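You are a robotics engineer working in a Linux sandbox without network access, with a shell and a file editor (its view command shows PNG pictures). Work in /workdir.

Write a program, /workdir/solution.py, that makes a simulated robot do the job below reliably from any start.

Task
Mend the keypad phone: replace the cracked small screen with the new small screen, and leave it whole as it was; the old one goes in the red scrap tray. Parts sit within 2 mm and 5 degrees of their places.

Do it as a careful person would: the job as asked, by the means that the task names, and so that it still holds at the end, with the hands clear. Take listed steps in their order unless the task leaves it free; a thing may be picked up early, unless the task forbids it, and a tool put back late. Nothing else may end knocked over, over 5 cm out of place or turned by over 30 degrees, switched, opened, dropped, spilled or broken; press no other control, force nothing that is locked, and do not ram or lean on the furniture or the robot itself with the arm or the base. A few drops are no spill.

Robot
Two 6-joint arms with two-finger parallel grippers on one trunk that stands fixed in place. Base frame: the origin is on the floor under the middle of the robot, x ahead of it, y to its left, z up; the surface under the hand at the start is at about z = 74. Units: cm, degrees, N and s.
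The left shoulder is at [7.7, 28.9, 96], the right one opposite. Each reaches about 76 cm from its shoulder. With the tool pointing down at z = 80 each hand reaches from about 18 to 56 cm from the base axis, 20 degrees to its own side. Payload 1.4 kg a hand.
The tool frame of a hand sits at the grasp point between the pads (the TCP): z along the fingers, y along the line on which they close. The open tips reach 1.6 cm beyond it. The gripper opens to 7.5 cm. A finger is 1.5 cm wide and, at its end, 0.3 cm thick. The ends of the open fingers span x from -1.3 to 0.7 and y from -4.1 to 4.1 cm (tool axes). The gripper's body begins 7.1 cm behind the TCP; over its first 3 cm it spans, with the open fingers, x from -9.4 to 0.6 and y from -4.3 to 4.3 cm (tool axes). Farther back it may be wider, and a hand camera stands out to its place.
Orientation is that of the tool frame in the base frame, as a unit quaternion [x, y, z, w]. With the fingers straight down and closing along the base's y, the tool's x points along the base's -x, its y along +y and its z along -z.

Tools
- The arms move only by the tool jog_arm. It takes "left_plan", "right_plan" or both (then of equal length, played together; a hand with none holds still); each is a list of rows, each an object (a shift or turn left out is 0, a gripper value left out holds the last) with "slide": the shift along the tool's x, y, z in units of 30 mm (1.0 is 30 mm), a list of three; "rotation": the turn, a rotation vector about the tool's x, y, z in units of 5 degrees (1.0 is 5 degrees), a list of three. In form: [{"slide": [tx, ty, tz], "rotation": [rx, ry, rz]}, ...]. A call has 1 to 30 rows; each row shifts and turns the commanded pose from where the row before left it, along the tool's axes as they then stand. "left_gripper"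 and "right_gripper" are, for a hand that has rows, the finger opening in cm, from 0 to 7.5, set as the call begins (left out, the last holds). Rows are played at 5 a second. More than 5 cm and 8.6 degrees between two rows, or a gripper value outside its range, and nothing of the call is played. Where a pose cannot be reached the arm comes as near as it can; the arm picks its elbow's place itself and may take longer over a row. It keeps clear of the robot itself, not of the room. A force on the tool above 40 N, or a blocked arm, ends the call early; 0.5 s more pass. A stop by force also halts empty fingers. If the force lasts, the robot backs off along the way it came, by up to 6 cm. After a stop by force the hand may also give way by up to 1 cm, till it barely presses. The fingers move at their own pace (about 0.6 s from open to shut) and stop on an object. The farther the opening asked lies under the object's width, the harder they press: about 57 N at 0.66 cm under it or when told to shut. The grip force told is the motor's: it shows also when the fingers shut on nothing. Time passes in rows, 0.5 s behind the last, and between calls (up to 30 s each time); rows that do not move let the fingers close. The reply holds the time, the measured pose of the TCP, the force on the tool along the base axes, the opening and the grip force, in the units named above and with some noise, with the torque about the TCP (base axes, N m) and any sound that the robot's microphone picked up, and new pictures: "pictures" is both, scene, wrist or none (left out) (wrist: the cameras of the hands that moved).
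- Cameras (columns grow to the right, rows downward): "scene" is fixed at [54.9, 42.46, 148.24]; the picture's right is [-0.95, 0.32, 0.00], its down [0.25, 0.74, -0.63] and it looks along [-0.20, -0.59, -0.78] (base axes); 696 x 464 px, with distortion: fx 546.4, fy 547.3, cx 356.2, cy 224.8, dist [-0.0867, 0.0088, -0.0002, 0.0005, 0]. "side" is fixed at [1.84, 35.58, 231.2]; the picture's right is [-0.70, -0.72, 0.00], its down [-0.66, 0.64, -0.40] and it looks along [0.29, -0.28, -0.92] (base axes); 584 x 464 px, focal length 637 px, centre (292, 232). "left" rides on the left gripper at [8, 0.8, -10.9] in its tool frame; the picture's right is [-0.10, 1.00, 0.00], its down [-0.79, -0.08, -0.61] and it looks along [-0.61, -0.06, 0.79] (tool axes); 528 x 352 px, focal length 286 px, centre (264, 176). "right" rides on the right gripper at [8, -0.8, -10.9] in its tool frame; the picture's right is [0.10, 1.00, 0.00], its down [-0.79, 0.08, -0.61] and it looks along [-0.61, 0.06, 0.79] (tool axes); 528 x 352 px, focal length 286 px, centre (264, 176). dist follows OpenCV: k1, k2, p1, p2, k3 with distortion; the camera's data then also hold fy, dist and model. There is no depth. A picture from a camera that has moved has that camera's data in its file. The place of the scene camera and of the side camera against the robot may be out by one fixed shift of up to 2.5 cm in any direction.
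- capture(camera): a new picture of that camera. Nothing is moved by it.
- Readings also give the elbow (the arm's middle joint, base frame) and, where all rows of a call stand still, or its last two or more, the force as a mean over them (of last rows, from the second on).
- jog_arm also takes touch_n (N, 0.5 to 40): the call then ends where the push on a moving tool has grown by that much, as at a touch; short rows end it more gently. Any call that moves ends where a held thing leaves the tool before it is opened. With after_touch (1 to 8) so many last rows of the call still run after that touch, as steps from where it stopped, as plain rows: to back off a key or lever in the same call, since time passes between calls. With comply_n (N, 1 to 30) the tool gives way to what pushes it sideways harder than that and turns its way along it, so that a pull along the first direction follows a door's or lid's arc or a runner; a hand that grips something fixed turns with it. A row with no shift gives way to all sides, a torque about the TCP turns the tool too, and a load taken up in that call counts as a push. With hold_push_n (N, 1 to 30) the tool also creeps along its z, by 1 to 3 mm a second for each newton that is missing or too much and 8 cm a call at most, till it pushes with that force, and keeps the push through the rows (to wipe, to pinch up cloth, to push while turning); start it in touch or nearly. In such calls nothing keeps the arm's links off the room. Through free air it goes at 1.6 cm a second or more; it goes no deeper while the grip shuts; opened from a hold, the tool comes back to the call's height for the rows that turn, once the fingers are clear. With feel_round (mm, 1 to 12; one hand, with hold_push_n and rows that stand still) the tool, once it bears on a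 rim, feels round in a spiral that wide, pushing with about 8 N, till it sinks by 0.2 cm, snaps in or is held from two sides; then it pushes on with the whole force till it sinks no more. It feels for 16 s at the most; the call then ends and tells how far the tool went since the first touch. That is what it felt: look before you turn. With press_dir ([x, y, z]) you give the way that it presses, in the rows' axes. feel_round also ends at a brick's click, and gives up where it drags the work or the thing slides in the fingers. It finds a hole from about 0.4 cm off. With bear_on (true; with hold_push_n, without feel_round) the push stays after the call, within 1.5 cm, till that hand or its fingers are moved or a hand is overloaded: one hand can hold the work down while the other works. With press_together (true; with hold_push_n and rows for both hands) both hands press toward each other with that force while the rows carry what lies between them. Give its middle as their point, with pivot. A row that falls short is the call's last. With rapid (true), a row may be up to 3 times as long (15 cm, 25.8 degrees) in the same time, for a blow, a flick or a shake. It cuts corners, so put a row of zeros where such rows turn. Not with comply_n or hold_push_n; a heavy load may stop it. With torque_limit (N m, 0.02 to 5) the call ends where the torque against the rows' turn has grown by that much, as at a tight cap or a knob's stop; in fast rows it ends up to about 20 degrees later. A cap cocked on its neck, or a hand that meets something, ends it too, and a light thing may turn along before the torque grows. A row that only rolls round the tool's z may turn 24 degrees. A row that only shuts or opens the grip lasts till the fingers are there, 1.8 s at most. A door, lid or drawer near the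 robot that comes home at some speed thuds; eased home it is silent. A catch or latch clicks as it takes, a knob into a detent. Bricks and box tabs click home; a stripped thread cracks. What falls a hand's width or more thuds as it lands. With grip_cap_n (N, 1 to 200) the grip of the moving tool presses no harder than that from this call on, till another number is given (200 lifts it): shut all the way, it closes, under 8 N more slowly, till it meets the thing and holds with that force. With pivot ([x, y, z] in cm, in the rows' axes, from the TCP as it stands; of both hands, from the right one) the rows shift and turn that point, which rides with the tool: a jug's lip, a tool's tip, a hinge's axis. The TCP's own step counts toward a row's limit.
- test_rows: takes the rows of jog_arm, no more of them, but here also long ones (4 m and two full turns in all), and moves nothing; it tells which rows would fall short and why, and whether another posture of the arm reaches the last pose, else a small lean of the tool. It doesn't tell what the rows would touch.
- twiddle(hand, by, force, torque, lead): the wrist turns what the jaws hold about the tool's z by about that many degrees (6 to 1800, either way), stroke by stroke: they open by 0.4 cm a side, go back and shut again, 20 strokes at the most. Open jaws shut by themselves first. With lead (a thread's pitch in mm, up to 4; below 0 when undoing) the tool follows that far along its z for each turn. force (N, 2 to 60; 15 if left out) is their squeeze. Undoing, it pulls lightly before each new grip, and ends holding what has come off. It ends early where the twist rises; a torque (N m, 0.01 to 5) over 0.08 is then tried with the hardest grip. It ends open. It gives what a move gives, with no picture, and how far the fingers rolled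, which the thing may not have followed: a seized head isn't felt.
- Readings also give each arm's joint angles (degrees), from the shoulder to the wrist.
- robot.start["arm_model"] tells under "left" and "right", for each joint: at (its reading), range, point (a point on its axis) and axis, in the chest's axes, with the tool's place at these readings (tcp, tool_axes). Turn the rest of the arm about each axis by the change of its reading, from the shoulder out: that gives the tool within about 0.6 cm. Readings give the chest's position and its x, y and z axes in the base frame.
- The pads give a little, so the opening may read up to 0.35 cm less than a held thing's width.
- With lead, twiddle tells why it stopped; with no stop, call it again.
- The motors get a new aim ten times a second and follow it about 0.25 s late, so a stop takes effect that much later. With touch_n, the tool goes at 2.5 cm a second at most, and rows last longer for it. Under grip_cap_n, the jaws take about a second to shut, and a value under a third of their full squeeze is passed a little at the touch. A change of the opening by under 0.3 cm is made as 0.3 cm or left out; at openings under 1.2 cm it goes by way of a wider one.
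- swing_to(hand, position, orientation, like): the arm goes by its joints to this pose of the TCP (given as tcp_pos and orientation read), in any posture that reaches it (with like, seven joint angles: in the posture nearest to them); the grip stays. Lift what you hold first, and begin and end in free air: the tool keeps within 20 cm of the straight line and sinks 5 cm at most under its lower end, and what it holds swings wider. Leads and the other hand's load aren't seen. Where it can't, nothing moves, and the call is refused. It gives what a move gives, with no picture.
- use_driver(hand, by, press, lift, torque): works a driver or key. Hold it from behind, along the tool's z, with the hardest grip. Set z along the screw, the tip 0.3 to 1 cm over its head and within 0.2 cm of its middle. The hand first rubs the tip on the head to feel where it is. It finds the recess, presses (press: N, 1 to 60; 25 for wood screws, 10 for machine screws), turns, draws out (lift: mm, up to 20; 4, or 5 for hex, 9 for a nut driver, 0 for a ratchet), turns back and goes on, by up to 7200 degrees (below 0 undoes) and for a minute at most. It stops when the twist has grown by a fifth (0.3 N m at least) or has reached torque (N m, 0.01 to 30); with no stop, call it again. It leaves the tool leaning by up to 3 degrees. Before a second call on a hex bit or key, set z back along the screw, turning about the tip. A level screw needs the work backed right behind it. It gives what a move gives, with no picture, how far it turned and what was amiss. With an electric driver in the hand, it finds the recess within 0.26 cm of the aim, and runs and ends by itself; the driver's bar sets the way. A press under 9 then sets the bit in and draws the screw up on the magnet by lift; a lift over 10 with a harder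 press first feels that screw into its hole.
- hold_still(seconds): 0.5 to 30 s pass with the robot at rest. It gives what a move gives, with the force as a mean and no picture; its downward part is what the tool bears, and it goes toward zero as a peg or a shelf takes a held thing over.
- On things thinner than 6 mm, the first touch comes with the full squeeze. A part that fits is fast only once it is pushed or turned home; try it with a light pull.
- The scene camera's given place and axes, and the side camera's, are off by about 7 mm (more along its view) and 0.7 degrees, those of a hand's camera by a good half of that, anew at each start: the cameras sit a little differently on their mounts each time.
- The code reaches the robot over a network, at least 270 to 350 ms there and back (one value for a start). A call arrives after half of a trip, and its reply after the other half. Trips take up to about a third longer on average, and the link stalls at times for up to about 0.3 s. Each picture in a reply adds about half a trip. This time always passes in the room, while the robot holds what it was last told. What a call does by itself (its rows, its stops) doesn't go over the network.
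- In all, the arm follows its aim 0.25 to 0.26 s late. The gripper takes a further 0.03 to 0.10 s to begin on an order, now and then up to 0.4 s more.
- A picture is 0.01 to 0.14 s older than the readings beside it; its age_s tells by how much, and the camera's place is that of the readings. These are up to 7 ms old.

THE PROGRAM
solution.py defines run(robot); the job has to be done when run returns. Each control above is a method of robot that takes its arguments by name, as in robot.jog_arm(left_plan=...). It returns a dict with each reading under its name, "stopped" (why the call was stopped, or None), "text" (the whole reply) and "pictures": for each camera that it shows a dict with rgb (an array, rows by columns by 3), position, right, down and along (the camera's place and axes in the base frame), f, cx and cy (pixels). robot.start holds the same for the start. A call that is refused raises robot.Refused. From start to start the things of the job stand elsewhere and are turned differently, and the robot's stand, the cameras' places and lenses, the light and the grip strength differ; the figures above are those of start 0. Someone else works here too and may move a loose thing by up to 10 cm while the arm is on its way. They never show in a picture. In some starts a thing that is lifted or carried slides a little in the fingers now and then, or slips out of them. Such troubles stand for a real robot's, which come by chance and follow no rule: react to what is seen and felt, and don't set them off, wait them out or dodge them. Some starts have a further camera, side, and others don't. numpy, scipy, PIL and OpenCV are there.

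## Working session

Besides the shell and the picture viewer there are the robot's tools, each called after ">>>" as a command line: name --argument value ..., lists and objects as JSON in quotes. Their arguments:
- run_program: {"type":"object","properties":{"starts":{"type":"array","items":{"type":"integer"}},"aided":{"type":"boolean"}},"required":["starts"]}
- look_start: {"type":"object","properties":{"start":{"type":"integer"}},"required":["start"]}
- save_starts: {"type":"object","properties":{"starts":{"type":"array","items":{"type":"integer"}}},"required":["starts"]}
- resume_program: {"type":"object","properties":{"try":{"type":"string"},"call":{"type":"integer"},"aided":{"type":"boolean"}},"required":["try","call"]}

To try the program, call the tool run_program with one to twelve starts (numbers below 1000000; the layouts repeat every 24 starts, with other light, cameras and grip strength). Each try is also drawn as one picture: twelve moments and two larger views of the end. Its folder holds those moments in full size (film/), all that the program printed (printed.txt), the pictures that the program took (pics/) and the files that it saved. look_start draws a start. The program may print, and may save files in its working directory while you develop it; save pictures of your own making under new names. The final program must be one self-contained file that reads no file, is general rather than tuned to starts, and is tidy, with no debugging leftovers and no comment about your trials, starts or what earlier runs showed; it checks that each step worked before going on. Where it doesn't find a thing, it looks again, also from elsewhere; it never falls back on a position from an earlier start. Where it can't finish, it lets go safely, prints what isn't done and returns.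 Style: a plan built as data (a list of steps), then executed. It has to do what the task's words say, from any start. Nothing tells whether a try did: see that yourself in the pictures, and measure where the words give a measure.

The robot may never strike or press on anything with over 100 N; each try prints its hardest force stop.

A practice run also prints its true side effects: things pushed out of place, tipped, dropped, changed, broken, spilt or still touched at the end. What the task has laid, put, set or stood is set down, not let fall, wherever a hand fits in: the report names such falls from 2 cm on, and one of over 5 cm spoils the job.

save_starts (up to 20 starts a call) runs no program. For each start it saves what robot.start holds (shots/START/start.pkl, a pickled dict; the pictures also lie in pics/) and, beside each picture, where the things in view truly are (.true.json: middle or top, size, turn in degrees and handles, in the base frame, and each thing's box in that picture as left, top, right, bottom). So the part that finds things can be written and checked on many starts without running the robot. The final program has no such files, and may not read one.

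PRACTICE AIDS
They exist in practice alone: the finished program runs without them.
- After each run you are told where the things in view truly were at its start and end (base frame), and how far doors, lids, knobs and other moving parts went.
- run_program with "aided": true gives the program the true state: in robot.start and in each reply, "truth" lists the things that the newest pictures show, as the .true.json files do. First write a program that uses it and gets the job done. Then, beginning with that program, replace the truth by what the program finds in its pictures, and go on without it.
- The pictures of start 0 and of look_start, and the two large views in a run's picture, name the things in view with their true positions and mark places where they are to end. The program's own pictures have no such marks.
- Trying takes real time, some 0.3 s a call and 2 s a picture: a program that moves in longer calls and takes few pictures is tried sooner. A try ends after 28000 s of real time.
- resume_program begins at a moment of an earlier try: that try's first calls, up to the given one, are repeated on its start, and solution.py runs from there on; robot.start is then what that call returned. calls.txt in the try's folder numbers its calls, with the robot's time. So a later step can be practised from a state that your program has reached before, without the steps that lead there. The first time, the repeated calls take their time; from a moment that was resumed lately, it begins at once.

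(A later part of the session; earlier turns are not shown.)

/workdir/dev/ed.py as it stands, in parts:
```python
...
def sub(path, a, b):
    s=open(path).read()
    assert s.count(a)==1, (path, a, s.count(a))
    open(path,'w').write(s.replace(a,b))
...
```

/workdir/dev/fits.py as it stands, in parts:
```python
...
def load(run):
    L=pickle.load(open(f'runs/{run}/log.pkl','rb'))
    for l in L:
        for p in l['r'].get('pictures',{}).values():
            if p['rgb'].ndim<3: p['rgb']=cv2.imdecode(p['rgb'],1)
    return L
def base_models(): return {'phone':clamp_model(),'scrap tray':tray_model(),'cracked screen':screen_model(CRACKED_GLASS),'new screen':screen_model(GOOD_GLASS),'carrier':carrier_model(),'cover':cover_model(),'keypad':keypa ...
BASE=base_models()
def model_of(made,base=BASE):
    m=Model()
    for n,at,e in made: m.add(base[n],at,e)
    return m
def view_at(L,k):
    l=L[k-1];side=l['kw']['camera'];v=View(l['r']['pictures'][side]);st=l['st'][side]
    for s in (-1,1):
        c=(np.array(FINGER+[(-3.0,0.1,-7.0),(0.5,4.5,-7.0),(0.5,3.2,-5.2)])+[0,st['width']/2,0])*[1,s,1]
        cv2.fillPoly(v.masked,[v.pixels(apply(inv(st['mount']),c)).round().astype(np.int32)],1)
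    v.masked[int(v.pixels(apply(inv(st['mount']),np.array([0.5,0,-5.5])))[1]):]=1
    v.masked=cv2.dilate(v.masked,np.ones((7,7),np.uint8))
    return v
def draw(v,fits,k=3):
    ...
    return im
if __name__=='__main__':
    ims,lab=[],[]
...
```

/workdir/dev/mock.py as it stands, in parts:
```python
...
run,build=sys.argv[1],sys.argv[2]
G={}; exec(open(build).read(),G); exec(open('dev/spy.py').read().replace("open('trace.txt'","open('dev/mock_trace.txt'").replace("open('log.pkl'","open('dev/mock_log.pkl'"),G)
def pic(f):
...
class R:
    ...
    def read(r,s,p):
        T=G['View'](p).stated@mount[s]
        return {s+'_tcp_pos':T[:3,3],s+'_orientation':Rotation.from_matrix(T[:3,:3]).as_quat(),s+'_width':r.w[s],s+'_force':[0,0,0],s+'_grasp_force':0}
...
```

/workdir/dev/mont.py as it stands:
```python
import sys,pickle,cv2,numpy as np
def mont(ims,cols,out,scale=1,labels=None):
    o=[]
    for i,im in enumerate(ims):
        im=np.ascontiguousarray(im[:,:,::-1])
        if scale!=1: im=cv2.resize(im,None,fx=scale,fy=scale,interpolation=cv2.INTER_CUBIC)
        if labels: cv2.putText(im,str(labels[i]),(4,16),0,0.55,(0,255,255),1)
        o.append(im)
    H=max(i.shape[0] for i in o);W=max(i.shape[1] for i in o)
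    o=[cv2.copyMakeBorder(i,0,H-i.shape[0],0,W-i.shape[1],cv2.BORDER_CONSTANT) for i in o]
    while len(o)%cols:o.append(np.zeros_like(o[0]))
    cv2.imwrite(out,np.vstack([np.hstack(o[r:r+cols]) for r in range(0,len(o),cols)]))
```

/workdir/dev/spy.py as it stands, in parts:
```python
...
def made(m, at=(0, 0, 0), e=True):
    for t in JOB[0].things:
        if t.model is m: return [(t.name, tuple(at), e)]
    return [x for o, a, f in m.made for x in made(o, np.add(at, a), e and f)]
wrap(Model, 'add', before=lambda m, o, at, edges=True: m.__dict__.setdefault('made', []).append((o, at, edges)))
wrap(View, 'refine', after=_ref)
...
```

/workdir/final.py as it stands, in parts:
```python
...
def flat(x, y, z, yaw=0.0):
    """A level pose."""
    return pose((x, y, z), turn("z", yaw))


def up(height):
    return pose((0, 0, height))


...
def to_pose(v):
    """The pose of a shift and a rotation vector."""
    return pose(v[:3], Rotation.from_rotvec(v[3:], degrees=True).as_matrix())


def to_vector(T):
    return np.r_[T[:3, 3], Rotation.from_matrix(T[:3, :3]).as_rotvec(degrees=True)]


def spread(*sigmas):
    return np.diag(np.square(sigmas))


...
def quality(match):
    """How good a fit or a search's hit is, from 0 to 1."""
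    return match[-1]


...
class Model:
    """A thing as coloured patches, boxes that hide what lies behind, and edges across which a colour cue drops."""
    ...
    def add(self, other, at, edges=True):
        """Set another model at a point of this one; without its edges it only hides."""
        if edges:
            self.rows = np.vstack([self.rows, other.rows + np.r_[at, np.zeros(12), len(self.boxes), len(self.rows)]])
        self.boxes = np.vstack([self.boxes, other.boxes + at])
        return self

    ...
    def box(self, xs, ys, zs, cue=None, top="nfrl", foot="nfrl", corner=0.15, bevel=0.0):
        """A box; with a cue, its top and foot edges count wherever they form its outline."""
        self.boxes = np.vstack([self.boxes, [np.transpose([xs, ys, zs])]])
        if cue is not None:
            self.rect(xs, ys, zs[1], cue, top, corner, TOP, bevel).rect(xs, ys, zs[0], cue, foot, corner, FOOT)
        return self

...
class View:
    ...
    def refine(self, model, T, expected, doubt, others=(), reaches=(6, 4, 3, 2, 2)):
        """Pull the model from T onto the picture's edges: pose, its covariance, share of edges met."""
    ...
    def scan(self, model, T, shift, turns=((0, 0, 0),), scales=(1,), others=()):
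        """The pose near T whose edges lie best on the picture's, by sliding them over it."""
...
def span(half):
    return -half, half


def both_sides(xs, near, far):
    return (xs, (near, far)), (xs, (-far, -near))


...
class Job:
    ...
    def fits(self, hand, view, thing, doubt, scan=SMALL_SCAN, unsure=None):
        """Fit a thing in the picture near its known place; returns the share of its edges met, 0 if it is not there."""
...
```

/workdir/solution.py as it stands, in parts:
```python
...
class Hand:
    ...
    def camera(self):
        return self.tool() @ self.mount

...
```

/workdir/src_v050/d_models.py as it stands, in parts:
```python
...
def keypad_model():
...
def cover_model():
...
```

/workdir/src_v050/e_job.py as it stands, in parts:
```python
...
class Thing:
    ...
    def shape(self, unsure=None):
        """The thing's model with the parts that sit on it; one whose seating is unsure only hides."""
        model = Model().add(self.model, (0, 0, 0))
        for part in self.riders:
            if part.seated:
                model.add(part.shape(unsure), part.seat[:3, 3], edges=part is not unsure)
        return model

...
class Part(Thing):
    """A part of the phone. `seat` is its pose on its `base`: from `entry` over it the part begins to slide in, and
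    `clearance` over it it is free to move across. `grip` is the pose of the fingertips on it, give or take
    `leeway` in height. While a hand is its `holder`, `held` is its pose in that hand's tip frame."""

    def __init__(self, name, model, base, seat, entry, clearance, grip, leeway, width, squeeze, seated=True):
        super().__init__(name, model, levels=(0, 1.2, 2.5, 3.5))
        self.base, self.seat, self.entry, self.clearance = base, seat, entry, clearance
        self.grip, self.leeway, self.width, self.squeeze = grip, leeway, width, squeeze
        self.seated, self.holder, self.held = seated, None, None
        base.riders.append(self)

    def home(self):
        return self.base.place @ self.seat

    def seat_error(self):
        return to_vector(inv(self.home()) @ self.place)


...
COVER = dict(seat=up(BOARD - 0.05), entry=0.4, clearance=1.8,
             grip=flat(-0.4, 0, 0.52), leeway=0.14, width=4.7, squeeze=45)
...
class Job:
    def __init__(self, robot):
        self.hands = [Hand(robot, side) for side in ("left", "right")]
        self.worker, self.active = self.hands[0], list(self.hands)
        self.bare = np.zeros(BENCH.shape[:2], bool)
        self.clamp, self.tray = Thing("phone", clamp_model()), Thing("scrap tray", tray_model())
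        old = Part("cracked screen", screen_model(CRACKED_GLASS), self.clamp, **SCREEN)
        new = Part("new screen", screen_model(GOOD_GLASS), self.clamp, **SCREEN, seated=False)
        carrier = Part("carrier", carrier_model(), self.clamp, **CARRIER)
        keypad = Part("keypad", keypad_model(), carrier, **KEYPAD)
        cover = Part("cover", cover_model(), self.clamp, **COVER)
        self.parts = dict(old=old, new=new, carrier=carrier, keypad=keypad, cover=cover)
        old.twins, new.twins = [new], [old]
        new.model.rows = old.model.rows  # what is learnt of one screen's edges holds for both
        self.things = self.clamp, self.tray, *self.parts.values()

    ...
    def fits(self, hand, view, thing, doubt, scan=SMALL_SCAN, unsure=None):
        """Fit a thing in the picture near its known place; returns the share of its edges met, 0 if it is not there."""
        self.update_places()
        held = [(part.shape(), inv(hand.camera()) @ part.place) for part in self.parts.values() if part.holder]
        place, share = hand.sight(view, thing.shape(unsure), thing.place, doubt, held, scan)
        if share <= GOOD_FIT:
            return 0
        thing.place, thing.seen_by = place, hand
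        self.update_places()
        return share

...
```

View /workdir/pics/a.png

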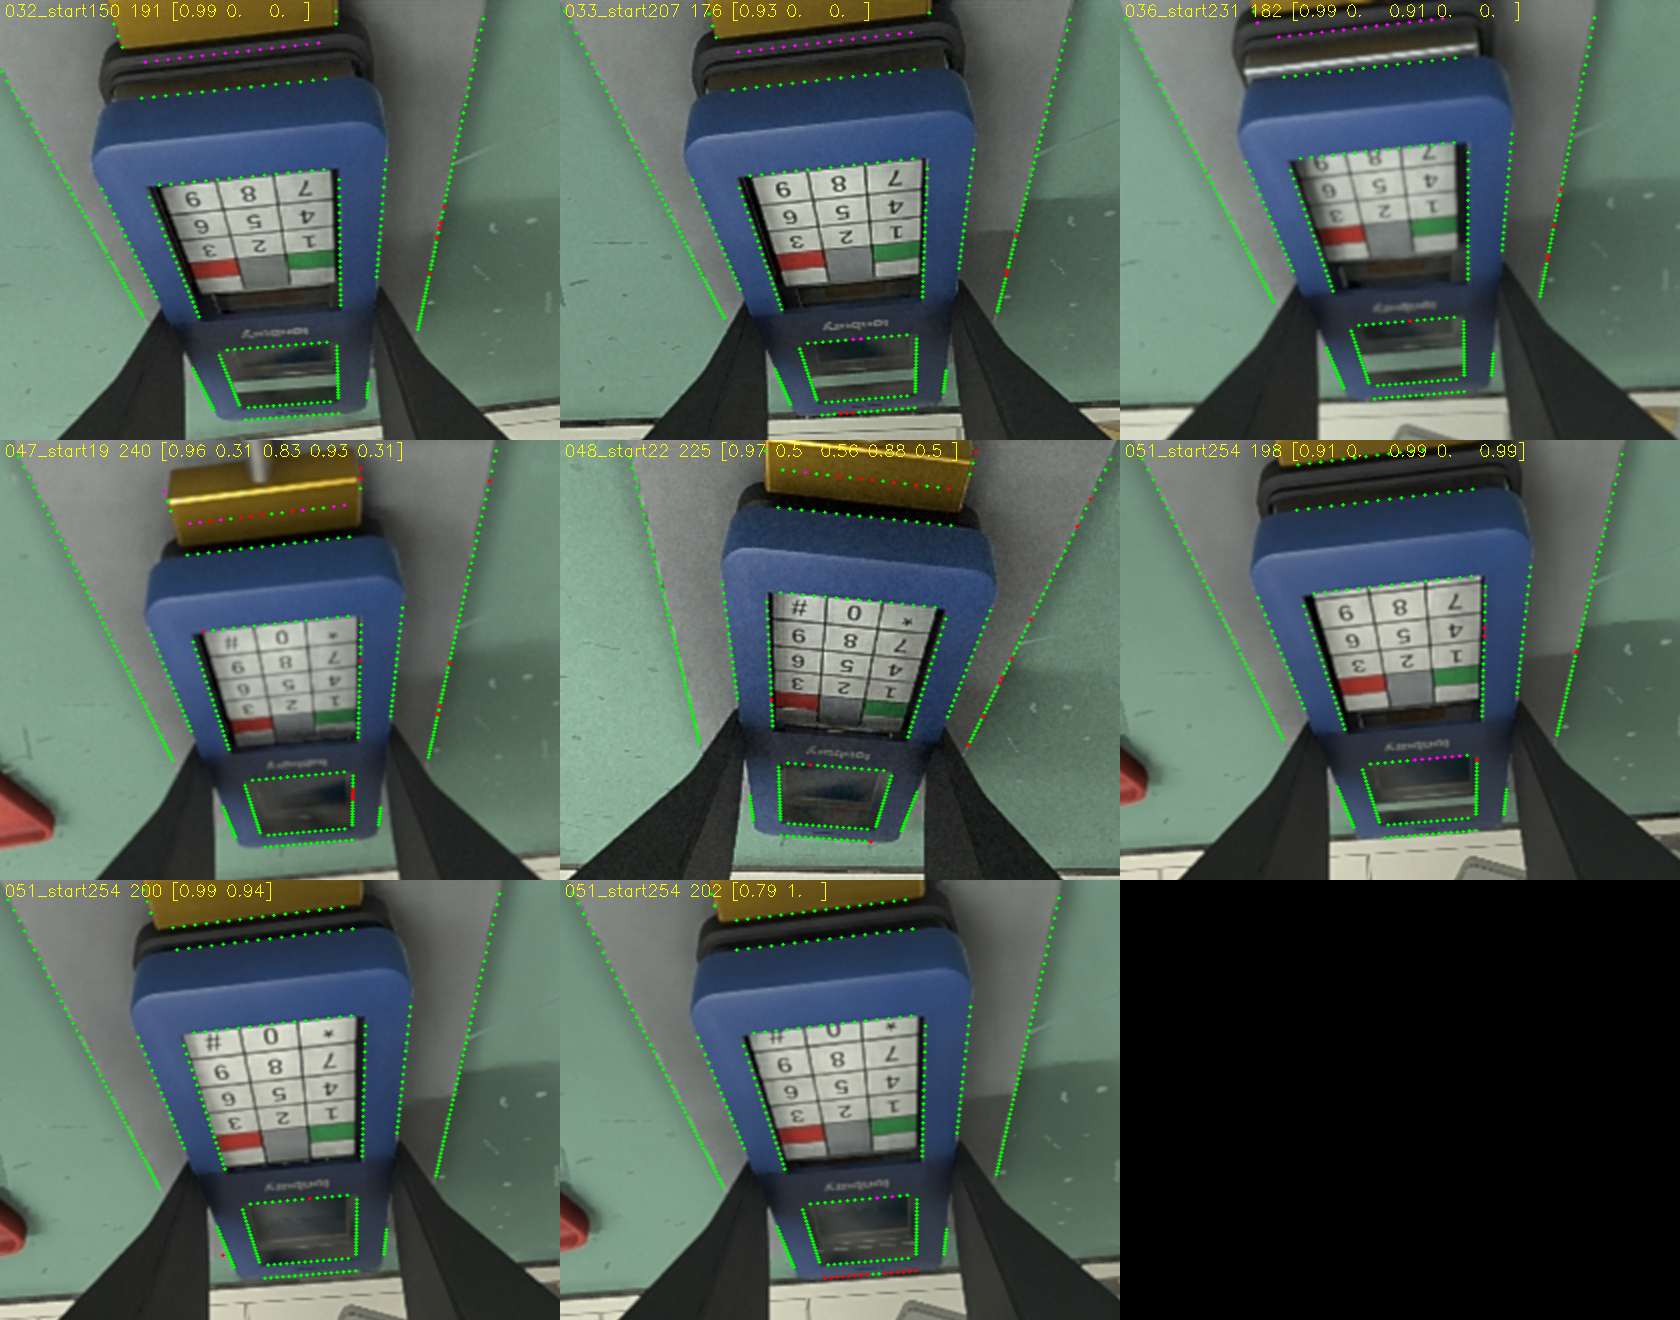

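```bash
cd /workdir; cat > dev/window.py <<'E'
import sys,glob,os
sys.argv=sys.argv[:1]
src=open('dev/fits.py').read().split("if __name__")[0]; exec(src)
from multiprocessing import Pool
cv2.setNumThreads(1)
def cover_frame():
    model = Model()
    for xs, ys in ((-5.6, -4.755), span(2.395)), ((-0.48, 5.6), span(2.395)), *both_sides(span(5.6), 1.612, 2.395):
        model.box(xs, ys, (0, 1.1))
    return model
FR=cover_frame()
def sight(view,model,expected,total,others):
    T,left,share=view.refine(model,expected,expected,total,others)
    if share<.85:
        g=[expected@flat(l,0,0) for l in (-.4,.4)]+[view.scan(model,expected,8,others=others)]
        s=max((view.refine(model,x,expected,total,others) for x in g),key=quality)
        if quality(s)>share+.1*(share>.55): T,left,share=s
    return T,share
D=spread(.25,.25,.12,.25,.25,.4)
def one(run):
    try: L=load(run)
    except Exception: return []
    out=[];rng=np.random.default_rng(1)
    for k,l in enumerate(L,1):
        fs=[f for f in l['fits'] if f['made'][0][0]=='phone' and f['others'] and f['others'][0][0][0][0]=='cover']
        if not fs: continue
        f=max(fs,key=lambda f:f['share'])
        Tc=f['others'][0][1]; rel=to_vector(inv(f['T']@up(2.45))@Tc)
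        if abs(rel[1])>1.5 or f['share']<.88: continue
        v=view_at(L,k);m=model_of(f['made'])
        res=[]
        ds=[0,-.3,.3,-.6,.6]
        P=[to_pose(np.r_[d,rng.normal(0,.15)*(d!=0),rng.normal(0,.05)*(d!=0),0,0,0]) for d in ds]
        for o in (BASE['cover'],FR):
            r=[]
            for p in P:
                T,s=sight(v,m,f['T']@p,D,[(o,Tc)])
                r.append(np.r_[to_vector(inv(f['T'])@T),s])
            res.append(r)
        out.append((run,k,rel[2],np.array(res)))
    return out
if __name__=='__main__':
    runs=[p.split('/')[1] for p in sorted(glob.glob('runs/0[345]*/log.pkl'))][-70:]
    with Pool(os.cpu_count()) as p: R=sum(p.map(one,runs),[])
    pickle.dump(R,open('/tmp/window.pkl','wb'))
    np.set_printoptions(precision=3,suppress=True,linewidth=160)
    for lo,hi in ((-1,.3),(.3,1),(1,3)):
        A=np.array([r[3] for r in R if lo<=r[2]<hi]); print('height',lo,hi,len(A))
        for j,n in enumerate(('solid','window')):
            a=A[:,j]; ok=a[...,6]>.55; good=np.abs(a[...,0]-a[:,:1,0])<.1
            print(' ',n,'right',(ok&good).mean(0),'wrong',(ok&~good).mean(0),'refused',(~ok).mean(0))
            print('     bias',a[:,0,:6].mean(0),'sd',a[:,0,:6].std(0),'share',np.percentile(a[:,0,6],[0,5,50]))
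E
nproc; time OMP_NUM_THREADS=1 OPENBLAS_NUM_THREADS=1 python dev/window.py
```

```text
2
height -1 0.3 53
  solid right [1.    0.943 0.679 0.868 0.528] wrong [0.    0.057 0.321 0.113 0.472] refused [0.    0.    0.    0.019 0.   ]
     bias [ 0.012  0.    -0.007  0.013  0.008  0.   ] sd [0.077 0.004 0.005 0.07  0.06  0.03 ] share [0.844 0.92  0.972]
  window right [0.83  0.774 0.792 0.755 0.774] wrong [0.    0.    0.057 0.    0.075] refused [0.17  0.226 0.151 0.245 0.151]
     bias [ 0.089  0.    -0.006  0.03  -0.002  0.004] sd [0.192 0.004 0.01  0.087 0.074 0.035] share [0.389 0.449 0.959]
height 0.3 1 173
  solid right [1.    0.96  0.85  0.821 0.434] wrong [0.    0.04  0.127 0.15  0.561] refused [0.    0.    0.023 0.029 0.006]
     bias [-0.     0.    -0.001 -0.012  0.01  -0.001] sd [0.007 0.002 0.007 0.049 0.048 0.027] share [0.881 0.919 0.981]
  window right [0.803 0.798 0.786 0.803 0.595] wrong [0.    0.017 0.069 0.012 0.231] refused [0.197 0.185 0.145 0.185 0.173]
     bias [-0.016 -0.001  0.002  0.057 -0.008  0.013] sd [0.165 0.003 0.011 0.156 0.059 0.034] share [0.333 0.414 0.95 ]
height 1 3 51
  solid right [0.98  0.51  0.725 0.471 0.686] wrong [0.    0.412 0.275 0.471 0.314] refused [0.02  0.078 0.    0.059 0.   ]
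     bias [-0.024  0.     0.    -0.012 -0.017  0.006] sd [0.172 0.001 0.004 0.051 0.049 0.037] share [0.529 0.668 0.956]
  window right [0.784 0.745 0.725 0.745 0.706] wrong [0.    0.02  0.    0.039 0.   ] refused [0.216 0.235 0.275 0.216 0.294]
     bias [-0.024 -0.     0.006  0.05  -0.042  0.017] sd [0.215 0.003 0.007 0.128 0.064 0.043] share [0.408 0.449 0.935]
real	2m50.410s
user	5m31.512s
sys	0m3.961s
```

```bash
cd /workdir; cat > /tmp/w2.py <<'E'
exec(open('dev/window.py').read().split("if __name__=='__main__':\n    runs")[0])
R=pickle.load(open('/tmp/window.pkl','rb'))
import collections
bad=[r for r in R if r[3][1,0,6]<.75 or abs(r[3][1,0,0])>.08]
c=collections.Counter(r[0] for r in bad); t=collections.Counter(r[0] for r in R)
print([(k,c[k],t[k]) for k in c], len(t))
ims,lab=[],[];seen=set()
for run,k,z,res in bad:
    if run in seen or not .3<z<1: continue
    seen.add(run)
    if len(ims)==9: break
    L=load(run);l=L[k-1]
    f=max([f for f in l['fits'] if f['made'][0][0]=='phone' and f['others']],key=lambda f:f['share'])
    BASE['frame']=FR
    g=dict(f,others=[([('frame',(0,0,0),True)],f['others'][0][1])])
    ims.append(draw(view_at(L,k),[g],3)[0:160*3,170*3:370*3]);lab.append('%s %d %s'%(run,k,res[1,0,[0,6]].round(2)))
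mont(ims,3,'pics/a.png',1,lab)
E
python /tmp/w2.py
```

```text
[('037_start242', 8, 8), ('037_start243', 4, 4), ('037_start244', 2, 2), ('037_start245', 3, 3), ('037_start246', 3, 3), ('037_start247', 4, 4), ('039_start217', 6, 6), ('039_start236', 4, 4), ('039_start239', 3, 3), ('039_start241', 6, 6), ('039_start242', 2, 2), ('040_start236', 5, 5), ('040_start237', 5, 5), ('040_start238', 5, 5), ('040_start240', 3, 3), ('040_start241', 3, 3), ('048_start22', 1, 4), ('051_start254', 1, 5)] 59
```

View /workdir/pics/a.png

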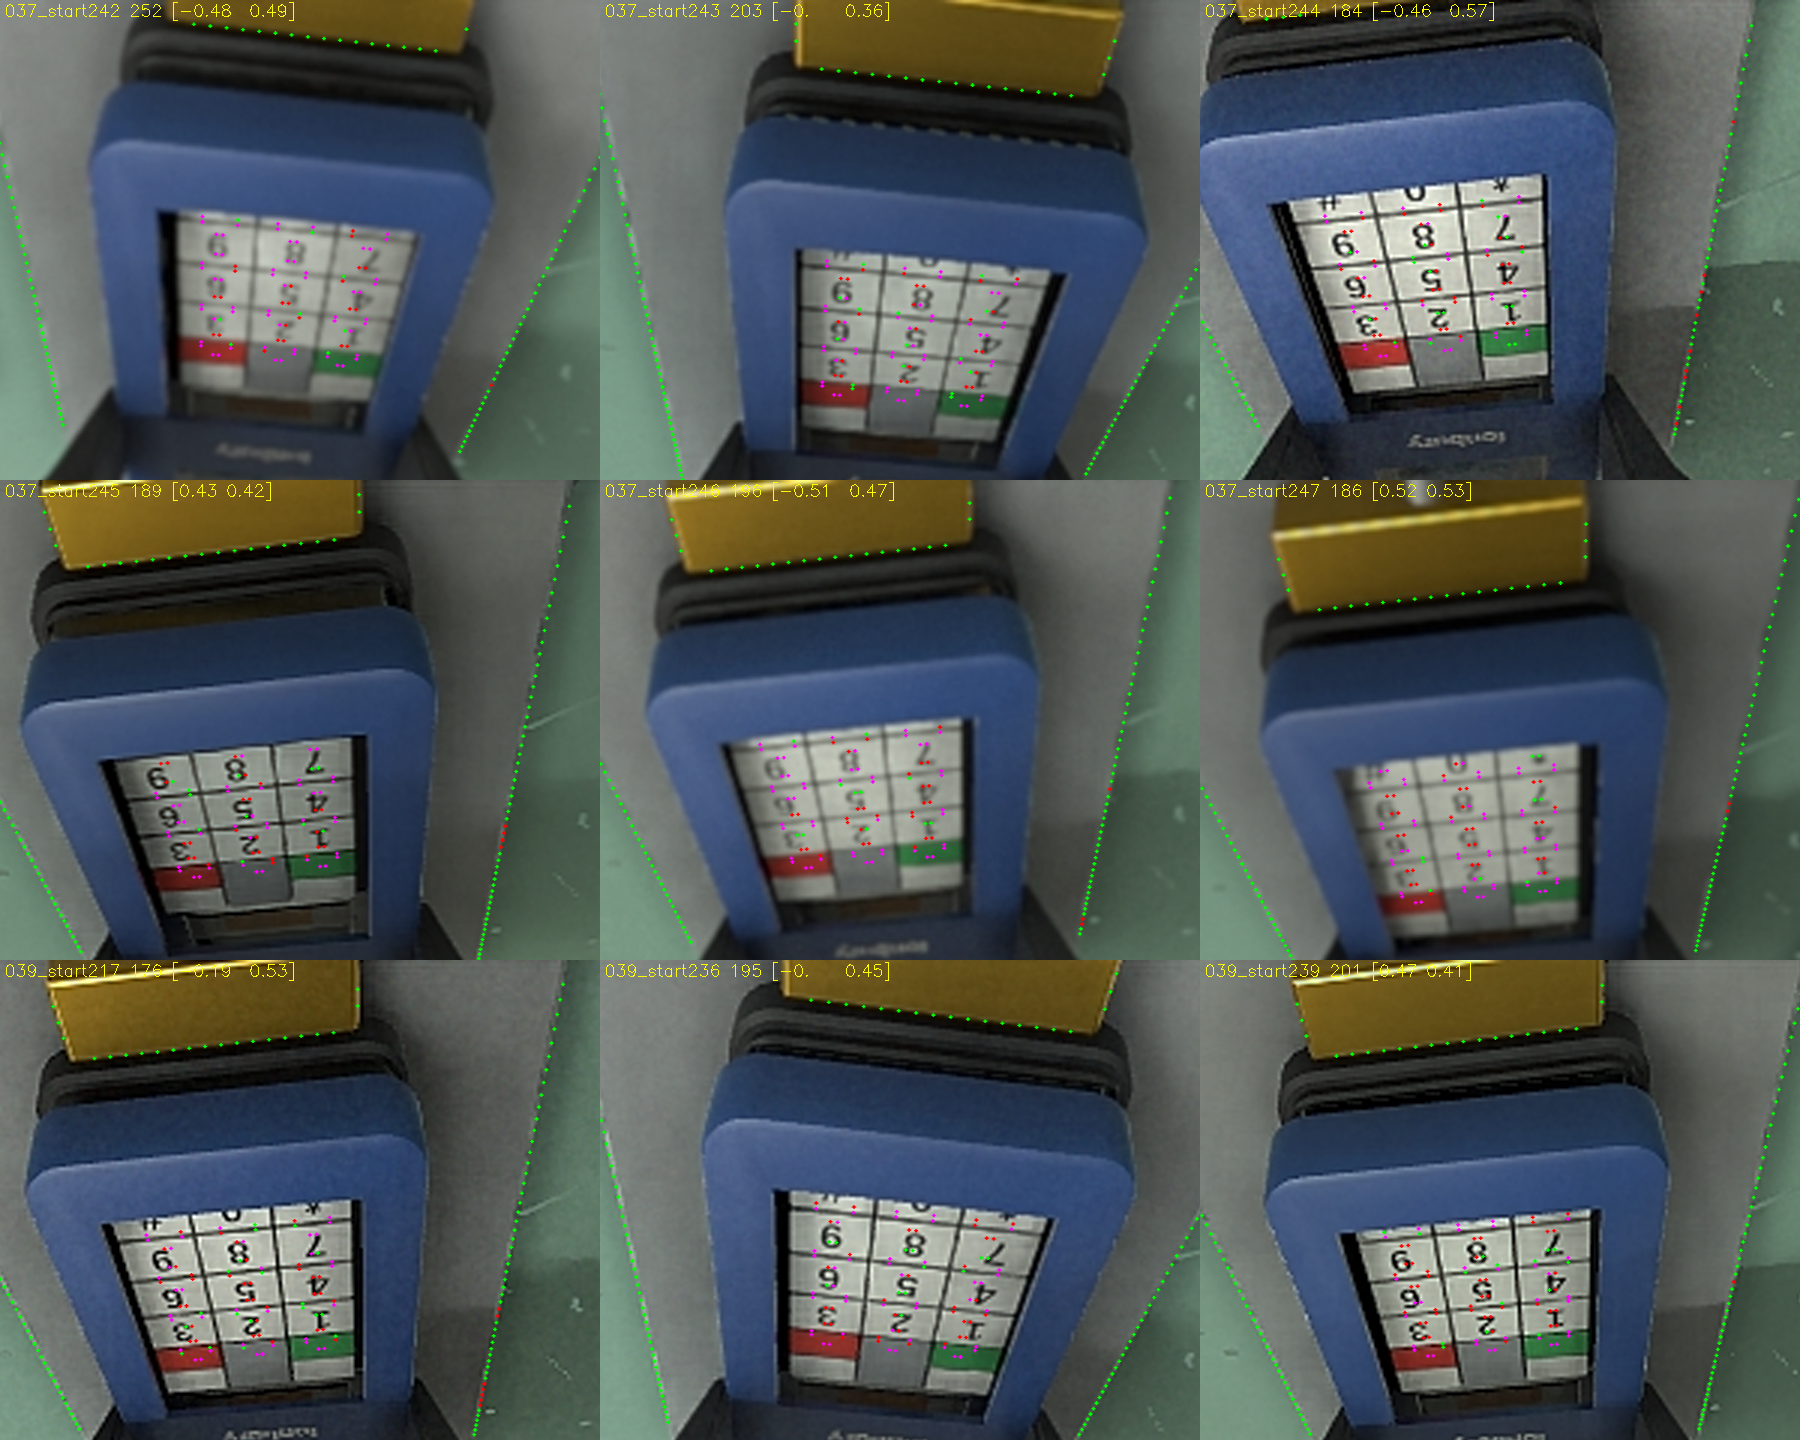

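```bash
cd /workdir; python - <<'E'
s=open('dev/window.py').read()
s=s.replace("m=model_of(f['made'])","md=list(f['made']);md+=[('keypad',(-2.6,0,3.1),True)]*(not any(x[0]=='keypad' for x in md));m=model_of(md)")
open('dev/window.py','w').write(s)
E
OMP_NUM_THREADS=1 OPENBLAS_NUM_THREADS=1 python dev/window.py; python - <<'E'
import pickle,numpy as np
np.set_printoptions(precision=2,suppress=True,linewidth=200)
R=pickle.load(open('/tmp/window.pkl','rb'))
w=[(r[3][1,j,0]-r[3][1,0,0],r[3][1,j,6]) for r in R for j in range(1,5) if abs(r[3][1,j,0]-r[3][1,0,0])>.1 and r[3][1,j,6]>.55]
print(len(w)); print(np.array(sorted(w,key=lambda x:x[1])).T)
print([(r[0],r[1],r[3][1,0,[0,6]]) for r in R if r[3][1,0,6]<.8 or abs(r[3][1,0,0])>.06])
E
```

```text
height -1 0.3 53
  solid right [1.    0.981 0.774 0.887 0.604] wrong [0.    0.019 0.226 0.057 0.396] refused [0.    0.    0.    0.057 0.   ]
     bias [ 0.01   0.    -0.007  0.015  0.002  0.   ] sd [0.077 0.003 0.005 0.069 0.058 0.029] share [0.742 0.901 0.971]
  window right [1.    1.    1.    1.    0.962] wrong [0.    0.    0.    0.    0.038] refused [0. 0. 0. 0. 0.]
     bias [ 0.005  0.001 -0.003  0.016 -0.028  0.007] sd [0.016 0.003 0.008 0.064 0.057 0.035] share [0.776 0.852 0.977]
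height 0.3 1 173
  solid right [1.    0.96  0.85  0.815 0.434] wrong [0.    0.04  0.127 0.168 0.561] refused [0.    0.    0.023 0.017 0.006]
     bias [-0.     0.    -0.001 -0.012  0.01  -0.001] sd [0.007 0.002 0.007 0.049 0.048 0.027] share [0.881 0.919 0.981]
  window right [1.    1.    1.    0.994 0.728] wrong [0.    0.    0.    0.    0.272] refused [0.    0.    0.    0.006 0.   ]
     bias [ 0.007 -0.001  0.002  0.066 -0.01   0.014] sd [0.02  0.004 0.011 0.164 0.052 0.036] share [0.763 0.784 0.97 ]
height 1 3 51
  solid right [1.    0.431 0.824 0.373 0.824] wrong [0.    0.569 0.176 0.627 0.176] refused [0. 0. 0. 0. 0.]
     bias [-0.002  0.     0.    -0.01  -0.015  0.006] sd [0.007 0.001 0.004 0.049 0.049 0.035] share [0.75  0.908 0.964]
  window right [1.   0.98 1.   0.98 0.98] wrong [0.   0.   0.   0.02 0.  ] refused [0.   0.02 0.   0.   0.02]
     bias [ 0.003 -0.001  0.004  0.064 -0.026  0.018] sd [0.075 0.003 0.008 0.136 0.063 0.041] share [0.75  0.871 0.963]
50
[[-0.97  0.76  0.77  0.77  0.77  0.77  0.78  0.75  0.77  0.77  0.77  0.77  0.77  0.78  0.77  0.77  0.77  0.77  0.78  0.78  0.78  0.77  0.78  0.77  0.77  0.77  0.78  0.77  0.77  0.76  0.75  0.77
   0.73  0.75  0.74  0.76  0.76  0.76  0.76  0.76  0.76  0.78  0.77  0.77  0.76  0.76  0.76  0.76  0.77  0.75]
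 [ 0.59  0.71  0.73  0.73  0.73  0.73  0.75  0.75  0.76  0.76  0.76  0.76  0.76  0.76  0.76  0.76  0.76  0.76  0.76  0.76  0.8   0.8   0.81  0.81  0.81  0.81  0.85  0.85  0.85  0.86  0.86  0.86
   0.86  0.86  0.86  0.86  0.86  0.86  0.86  0.86  0.88  0.88  0.88  0.88  0.88  0.88  0.88  0.88  0.88  0.88]]
[('037_start246', 196, array([-0.03,  0.78])), ('043_start0', 223, array([0.06, 0.77])), ('043_start0', 225, array([0.06, 0.78])), ('043_start0', 227, array([0.05, 0.76])), ('043_start0', 229, array([0.06, 0.76])), ('043_start0', 231, array([0.06, 0.78])), ('043_start0', 233, array([0.06, 0.78])), ('043_start3', 217, array([0.05, 0.8 ])), ('044_start221', 204, array([0.04, 0.8 ])), ('044_start221', 206, array([0.04, 0.78])), ('045_start10', 263, array([0.05, 0.78])), ('045_start10', 265, array([0.04, 0.79])), ('045_start10', 267, array([0.05, 0.78])), ('045_start10', 269, array([0.06, 0.78])), ('045_start13', 269, array([0.04, 0.78])), ('045_start13', 271, array([0.04, 0.8 ])), ('045_start13', 273, array([0.04, 0.8 ])), ('045_start13', 277, array([0.04, 0.78])), ('045_start13', 279, array([0.07, 0.78])), ('045_start15', 269, array([0.03, 0.79])), ('045_start15', 271, array([0.06, 0.8 ])), ('045_start15', 273, array([0.06, 0.8 ])), ('046_start18', 221, array([-0.03,  0.75])), ('048_start22', 223, array([0.47, 0.87])), ('051_start254', 196, array([-0.25,  0.99]))]
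```

```bash
cd /workdir; python - <<'E'
exec(open('dev/ed.py').read())
s=open(M).read().rstrip('\n')
s+='''


def cover_mask():
    """What the cover hides of the phone below it: all but what shows through the keypad's window."""
    model = Model().box((-5.6, -4.755), span(2.395), (0, 1.1)).box((-0.48, 5.6), span(2.395), (0, 1.1))
    for xs, ys in both_sides(span(5.6), 1.612, 2.395):
        model.box(xs, ys, (0, 1.1))
    return model

'''
open(M,'w').write(s)
sub(J,'''    `leeway` in height. While a hand is its `holder`, `held` is its pose in that hand's tip frame."""

    def __init__(self, name, model, base, seat, entry, clearance, grip, leeway, width, squeeze, seated=True):
''','''    `leeway` in height. While a hand is its `holder`, `held` is its pose in that hand's tip frame, and it hides
    what lies behind its `mask`, or else behind its whole shape."""

    def __init__(self, name, model, base, seat, entry, clearance, grip, leeway, width, squeeze, seated=True, mask=None):
''')
sub(J,"self.seated, self.holder, self.held = seated, None, None","self.seated, self.holder, self.held, self.mask = seated, None, None, mask")
sub(J,'cover_model(), self.clamp, **COVER)','cover_model(), self.clamp, **COVER, mask=cover_mask())')
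sub(J,"        held = [(part.shape(), inv(hand.camera()) @ part.place) for part in self.parts.values() if part.holder]\n",
"        held = [(part.mask or part.shape(), inv(hand.camera()) @ part.place)\n                for part in self.parts.values() if part.holder]\n")
sub('dev/spy.py',"        if t.model is m: return [(t.name, tuple(at), e)]\n","        if t.model is m: return [(t.name, tuple(at), e)]\n        if getattr(t, 'mask', None) is m: return [('frame', tuple(at), e)]\n")
sub('dev/fits.py',"'keypad':keypad_model()}","'keypad':keypad_model(),'frame':cover_mask()}")
E
./mk.sh; awk 'length>120' solution.py; ./mk.sh dev/spy.py; tail -c 300 src/d_models.py; head -3 src/e_job.py
```

```text
 cover hides of the phone below it: all but what shows through the keypad's window."""
    model = Model().box((-5.6, -4.755), span(2.395), (0, 1.1)).box((-0.48, 5.6), span(2.395), (0, 1.1))
    for xs, ys in both_sides(span(5.6), 1.612, 2.395):
        model.box(xs, ys, (0, 1.1))
    return model



# ---------------------------------------------------------------- the job
```

>>> run_program --starts '[254,150,207,231,260,261,262,263]'

```text
start 254: the program ran to its end; ended at 377 s after 238 calls; force stops 0; side effects: none; picture: runs/052_start254/film.png
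truly, at the start (base frame, cm): new small screen middle [47.6, 28.7, 75.3], turned -79.0 degrees; steel carrier middle [51.0, 4.0, 76.9], turned -90.0 degrees; keypad middle [48.4, 4.0, 77.4], turned -90.0 degrees; keypad phone body middle [51.0, 4.0, 76.3], turned -90.0 degrees; blue phone cover middle [51.0, 4.0, 77.0], turned -90.0 degrees; cracked small screen middle [53.6, 4.0, 76.8], turned -90.0 degrees; red scrap tray top [52.4, -13.2, 74.4], turned -82.0 degrees; red scrap tray middle [52.4, -13.2, 74.5], turned -82.0 degrees; phone clamp middle [51.0, 4.0, 75.2], turned -90.0 degrees; blue parts tray middle [47.6, 28.7, 74.5], turned -79.0 degrees
truly, at the end (base frame, cm): new small screen middle [53.6, 4.0, 76.8], turned -90.0 degrees; steel carrier middle [51.0, 4.0, 76.9], turned -90.0 degrees; keypad middle [48.4, 4.0, 77.4], turned -90.0 degrees; keypad phone body middle [51.0, 4.0, 76.3], turned -90.0 degrees; blue phone cover middle [51.0, 4.0, 77.0], turned -90.0 degrees; cracked small screen middle [52.6, -13.3, 74.6], turned -73.0 degrees; red scrap tray top [52.4, -13.2, 74.4], turned -82.0 degrees; blue parts tray middle [47.6, 28.7, 74.5], turned -79.0 degrees; red scrap tray middle [52.4, -13.2, 74.5], turned -82.0 degrees; phone clamp middle [51.0, 4.0, 75.2], turned -90.0 degrees
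put the cracked screen in the scrap tray: the cracked screen is not where it was
The phone is mended.

start 150: the program ran to its end; ended at 339 s after 223 calls; force stops 0; side effects: none; picture: runs/052_start150/film.png
truly, at the start (base frame, cm): new small screen middle [49.3, 38.7, 75.3], turned -103.0 degrees; steel carrier middle [51.0, 14.0, 76.9], turned -90.0 degrees; keypad middle [48.4, 14.0, 77.4], turned -90.0 degrees; keypad phone body middle [51.0, 14.0, 76.3], turned -90.0 degrees; blue phone cover middle [51.0, 14.0, 77.0], turned -90.0 degrees; cracked small screen middle [53.6, 14.0, 76.8], turned -90.0 degrees; red scrap tray top [52.6, -8.9, 74.4], turned -114.0 degrees; phone clamp middle [51.0, 14.0, 75.2], turned -90.0 degrees; blue parts tray middle [49.3, 38.7, 74.5], turned -103.0 degrees; red scrap tray middle [52.6, -8.9, 74.5], turned -114.0 degrees
truly, at the end (base frame, cm): new small screen middle [53.6, 14.0, 76.8], turned -90.0 degrees; steel carrier middle [51.0, 14.0, 76.9], turned -90.0 degrees; keypad middle [48.4, 14.0, 77.4], turned -90.0 degrees; keypad phone body middle [51.0, 14.0, 76.3], turned -90.0 degrees; blue phone cover middle [51.0, 14.0, 77.0], turned -90.0 degrees; cracked small screen middle [52.5, -9.1, 74.6], turned -63.0 degrees; red scrap tray top [52.6, -8.9, 74.4], turned -114.0 degrees; blue parts tray middle [49.3, 38.7, 74.5], turned -103.0 degrees; phone clamp middle [51.0, 14.0, 75.2], turned -90.0 degrees; red scrap tray middle [52.6, -8.9, 74.5], turned -114.0 degrees
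The phone is mended.

start 207: the program ran to its end; ended at 343 s after 233 calls; force stops 0; side effects: none; picture: runs/052_start207/film.png
truly, at the start (base frame, cm): new small screen middle [50.4, 33.0, 75.3], turned -94.0 degrees; steel carrier middle [56.0, 14.0, 76.9], turned -90.0 degrees; keypad middle [53.4, 14.0, 77.4], turned -90.0 degrees; keypad phone body middle [56.0, 14.0, 76.3], turned -90.0 degrees; blue phone cover middle [56.0, 14.0, 77.0], turned -90.0 degrees; cracked small screen middle [58.6, 14.0, 76.8], turned -90.0 degrees; red scrap tray top [51.2, -8.2, 74.4], turned -73.0 degrees; red scrap tray middle [51.2, -8.2, 74.5], turned -73.0 degrees; blue parts tray middle [50.4, 33.0, 74.5], turned -94.0 degrees; phone clamp middle [56.0, 14.0, 75.2], turned -90.0 degrees
truly, at the end (base frame, cm): new small screen middle [58.6, 14.0, 76.8], turned -90.0 degrees; steel carrier middle [56.0, 14.0, 76.9], turned -90.0 degrees; keypad middle [53.4, 14.0, 77.4], turned -90.0 degrees; keypad phone body middle [56.0, 14.0, 76.3], turned -90.0 degrees; blue phone cover middle [56.0, 14.0, 77.0], turned -90.0 degrees; cracked small screen middle [51.3, -8.1, 74.6], turned -67.0 degrees; red scrap tray top [51.2, -8.2, 74.4], turned -73.0 degrees; blue parts tray middle [50.4, 33.0, 74.5], turned -94.0 degrees; red scrap tray middle [51.2, -8.2, 74.5], turned -73.0 degrees; phone clamp middle [56.0, 14.0, 75.2], turned -90.0 degrees
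The phone is mended.

start 231: the program ran to its end; ended at 347 s after 227 calls; force stops 0; side effects: none; picture: runs/052_start231/film.png
truly, at the start (base frame, cm): new small screen middle [50.4, 33.0, 75.3], turned -94.0 degrees; steel carrier middle [56.0, 14.0, 76.9], turned -90.0 degrees; keypad middle [53.4, 14.0, 77.4], turned -90.0 degrees; keypad phone body middle [56.0, 14.0, 76.3], turned -90.0 degrees; blue phone cover middle [56.0, 14.0, 77.0], turned -90.0 degrees; cracked small screen middle [58.6, 14.0, 76.8], turned -90.0 degrees; red scrap tray top [51.2, -8.2, 74.4], turned -73.0 degrees; blue parts tray middle [50.4, 33.0, 74.5], turned -94.0 degrees; red scrap tray middle [51.2, -8.2, 74.5], turned -73.0 degrees; phone clamp middle [56.0, 14.0, 75.2], turned -90.0 degrees
truly, at the end (base frame, cm): new small screen middle [58.6, 14.0, 76.8], turned -90.0 degrees; steel carrier middle [56.0, 14.0, 76.9], turned -90.0 degrees; keypad middle [53.4, 14.0, 77.4], turned -90.0 degrees; keypad phone body middle [56.0, 14.0, 76.3], turned -90.0 degrees; blue phone cover middle [56.0, 14.0, 77.0], turned -90.0 degrees; cracked small screen middle [50.8, -7.9, 74.6], turned -66.0 degrees; red scrap tray top [51.2, -8.2, 74.4], turned -73.0 degrees; blue parts tray middle [50.4, 33.0, 74.5], turned -94.0 degrees; red scrap tray middle [51.2, -8.2, 74.5], turned -73.0 degrees; phone clamp middle [56.0, 14.0, 75.2], turned -90.0 degrees
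The phone is mended.

start 260: the program ran to its end; ended at 317 s after 211 calls; force stops 0; side effects: none; picture: runs/052_start260/film.png
truly, at the start (base frame, cm): new small screen middle [43.9, 15.8, 75.3], turned -73.0 degrees; steel carrier middle [51.0, -6.0, 76.9], turned -90.0 degrees; keypad middle [48.4, -6.0, 77.4], turned -90.0 degrees; keypad phone body middle [51.0, -6.0, 76.3], turned -90.0 degrees; blue phone cover middle [51.0, -6.0, 77.0], turned -90.0 degrees; cracked small screen middle [53.6, -6.0, 76.8], turned -90.0 degrees; red scrap tray top [48.6, -31.1, 74.4], turned -62.0 degrees; blue parts tray middle [43.9, 15.8, 74.5], turned -73.0 degrees; red scrap tray middle [48.6, -31.1, 74.5], turned -62.0 degrees; phone clamp middle [51.0, -6.0, 75.2], turned -90.0 degrees
truly, at the end (base frame, cm): new small screen middle [53.6, -6.0, 76.8], turned -90.0 degrees; steel carrier middle [51.0, -6.0, 76.9], turned -90.0 degrees; keypad middle [48.4, -6.0, 77.4], turned -90.0 degrees; keypad phone body middle [51.0, -6.0, 76.3], turned -90.0 degrees; blue phone cover middle [51.0, -6.0, 77.0], turned -90.0 degrees; cracked small screen middle [49.6, -31.1, 74.6], turned -90.0 degrees; red scrap tray top [48.6, -31.1, 74.4], turned -62.0 degrees; blue parts tray middle [43.9, 15.8, 74.5], turned -73.0 degrees; red scrap tray middle [48.6, -31.1, 74.5], turned -62.0 degrees; phone clamp middle [51.0, -6.0, 75.2], turned -90.0 degrees
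The phone is mended.

start 261: the program ran to its end; ended at 526 s after 345 calls; force stops 0; side effects: none; picture: runs/052_start261/film.png
truly, at the start (base frame, cm): new small screen middle [47.5, 23.8, 75.3], turned -72.0 degrees; steel carrier middle [51.0, 4.0, 76.9], turned -90.0 degrees; keypad middle [48.4, 4.0, 77.4], turned -90.0 degrees; keypad phone body middle [51.0, 4.0, 76.3], turned -90.0 degrees; blue phone cover middle [51.0, 4.0, 77.0], turned -90.0 degrees; cracked small screen middle [53.6, 4.0, 76.8], turned -90.0 degrees; red scrap tray top [51.9, -21.3, 74.4], turned -76.0 degrees; phone clamp middle [51.0, 4.0, 75.2], turned -90.0 degrees; red scrap tray middle [51.9, -21.3, 74.5], turned -76.0 degrees; blue parts tray middle [47.5, 23.8, 74.5], turned -72.0 degrees
truly, at the end (base frame, cm): new small screen middle [53.6, 4.0, 76.8], turned -90.0 degrees; steel carrier middle [51.0, 4.0, 76.9], turned -90.0 degrees; keypad middle [48.5, 4.0, 77.4], turned -90.0 degrees; keypad phone body middle [51.0, 4.0, 76.3], turned -90.0 degrees; blue phone cover middle [51.0, 4.0, 77.0], turned -90.0 degrees; cracked small screen middle [51.8, -21.5, 74.6], turned -80.0 degrees; red scrap tray top [51.9, -21.3, 74.4], turned -76.0 degrees; blue parts tray middle [47.5, 23.8, 74.5], turned -72.0 degrees; red scrap tray middle [51.9, -21.3, 74.5], turned -76.0 degrees; phone clamp middle [51.0, 4.0, 75.2], turned -90.0 degrees
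put the carrier back: the left hand was stopped: stopped in row 6 (left hand): the held thing left the tool; the commanded pose is now the measured one
put the cover back: the cover is not where it was
The phone is mended.

start 262: the program ran to its end; ended at 319 s after 201 calls; force stops 0; side effects: none; picture: runs/052_start262/film.png
truly, at the start (base frame, cm): new small screen middle [50.6, 20.0, 75.3], turned -123.0 degrees; steel carrier middle [51.0, -6.0, 76.9], turned -90.0 degrees; keypad middle [48.4, -6.0, 77.4], turned -90.0 degrees; keypad phone body middle [51.0, -6.0, 76.3], turned -90.0 degrees; blue phone cover middle [51.0, -6.0, 77.0], turned -90.0 degrees; cracked small screen middle [53.6, -6.0, 76.8], turned -90.0 degrees; red scrap tray top [52.0, -25.3, 74.4], turned -91.0 degrees; red scrap tray middle [52.0, -25.3, 74.5], turned -91.0 degrees; blue parts tray middle [50.6, 20.0, 74.5], turned -123.0 degrees; phone clamp middle [51.0, -6.0, 75.2], turned -90.0 degrees
truly, at the end (base frame, cm): new small screen middle [53.6, -6.0, 76.8], turned -90.0 degrees; steel carrier middle [51.0, -6.0, 76.9], turned -90.0 degrees; keypad middle [48.4, -5.9, 77.4], turned -90.0 degrees; keypad phone body middle [51.0, -6.0, 76.3], turned -90.0 degrees; blue phone cover middle [51.0, -6.0, 77.0], turned -90.0 degrees; cracked small screen middle [52.3, -25.5, 74.6], turned -85.0 degrees; red scrap tray top [52.0, -25.3, 74.4], turned -91.0 degrees; red scrap tray middle [52.0, -25.3, 74.5], turned -91.0 degrees; blue parts tray middle [50.6, 20.0, 74.5], turned -123.0 degrees; phone clamp middle [51.0, -6.0, 75.2], turned -90.0 degrees
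fit the new screen: the new screen is not where it was
The phone is mended.

start 263: the program ran to its end; ended at 425 s after 263 calls; force stops 0; side effects: none; picture: runs/052_start263/film.png
truly, at the start (base frame, cm): new small screen middle [48.8, 19.7, 75.3], turned -64.0 degrees; steel carrier middle [51.0, 4.0, 76.9], turned -90.0 degrees; keypad middle [48.4, 4.0, 77.4], turned -90.0 degrees; keypad phone body middle [51.0, 4.0, 76.3], turned -90.0 degrees; blue phone cover middle [51.0, 4.0, 77.0], turned -90.0 degrees; cracked small screen middle [53.6, 4.0, 76.8], turned -90.0 degrees; red scrap tray top [48.9, -16.8, 74.4], turned -118.0 degrees; red scrap tray middle [48.9, -16.8, 74.5], turned -118.0 degrees; blue parts tray middle [48.8, 19.7, 74.5], turned -64.0 degrees; phone clamp middle [51.0, 4.0, 75.2], turned -90.0 degrees
truly, at the end (base frame, cm): new small screen middle [53.6, 4.0, 76.8], turned -90.0 degrees; steel carrier middle [51.0, 4.0, 76.9], turned -90.0 degrees; keypad middle [48.4, 4.0, 77.4], turned -90.0 degrees; keypad phone body middle [51.0, 4.0, 76.3], turned -90.0 degrees; blue phone cover middle [51.0, 4.0, 77.0], turned -90.0 degrees; cracked small screen middle [48.8, -16.9, 74.6], turned -76.0 degrees; red scrap tray top [48.9, -16.8, 74.4], turned -118.0 degrees; blue parts tray middle [48.8, 19.7, 74.5], turned -64.0 degrees; red scrap tray middle [48.9, -16.8, 74.5], turned -118.0 degrees; phone clamp middle [51.0, 4.0, 75.2], turned -90.0 degrees
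put the cover back: the cover is not where it was
The phone is mended.
```

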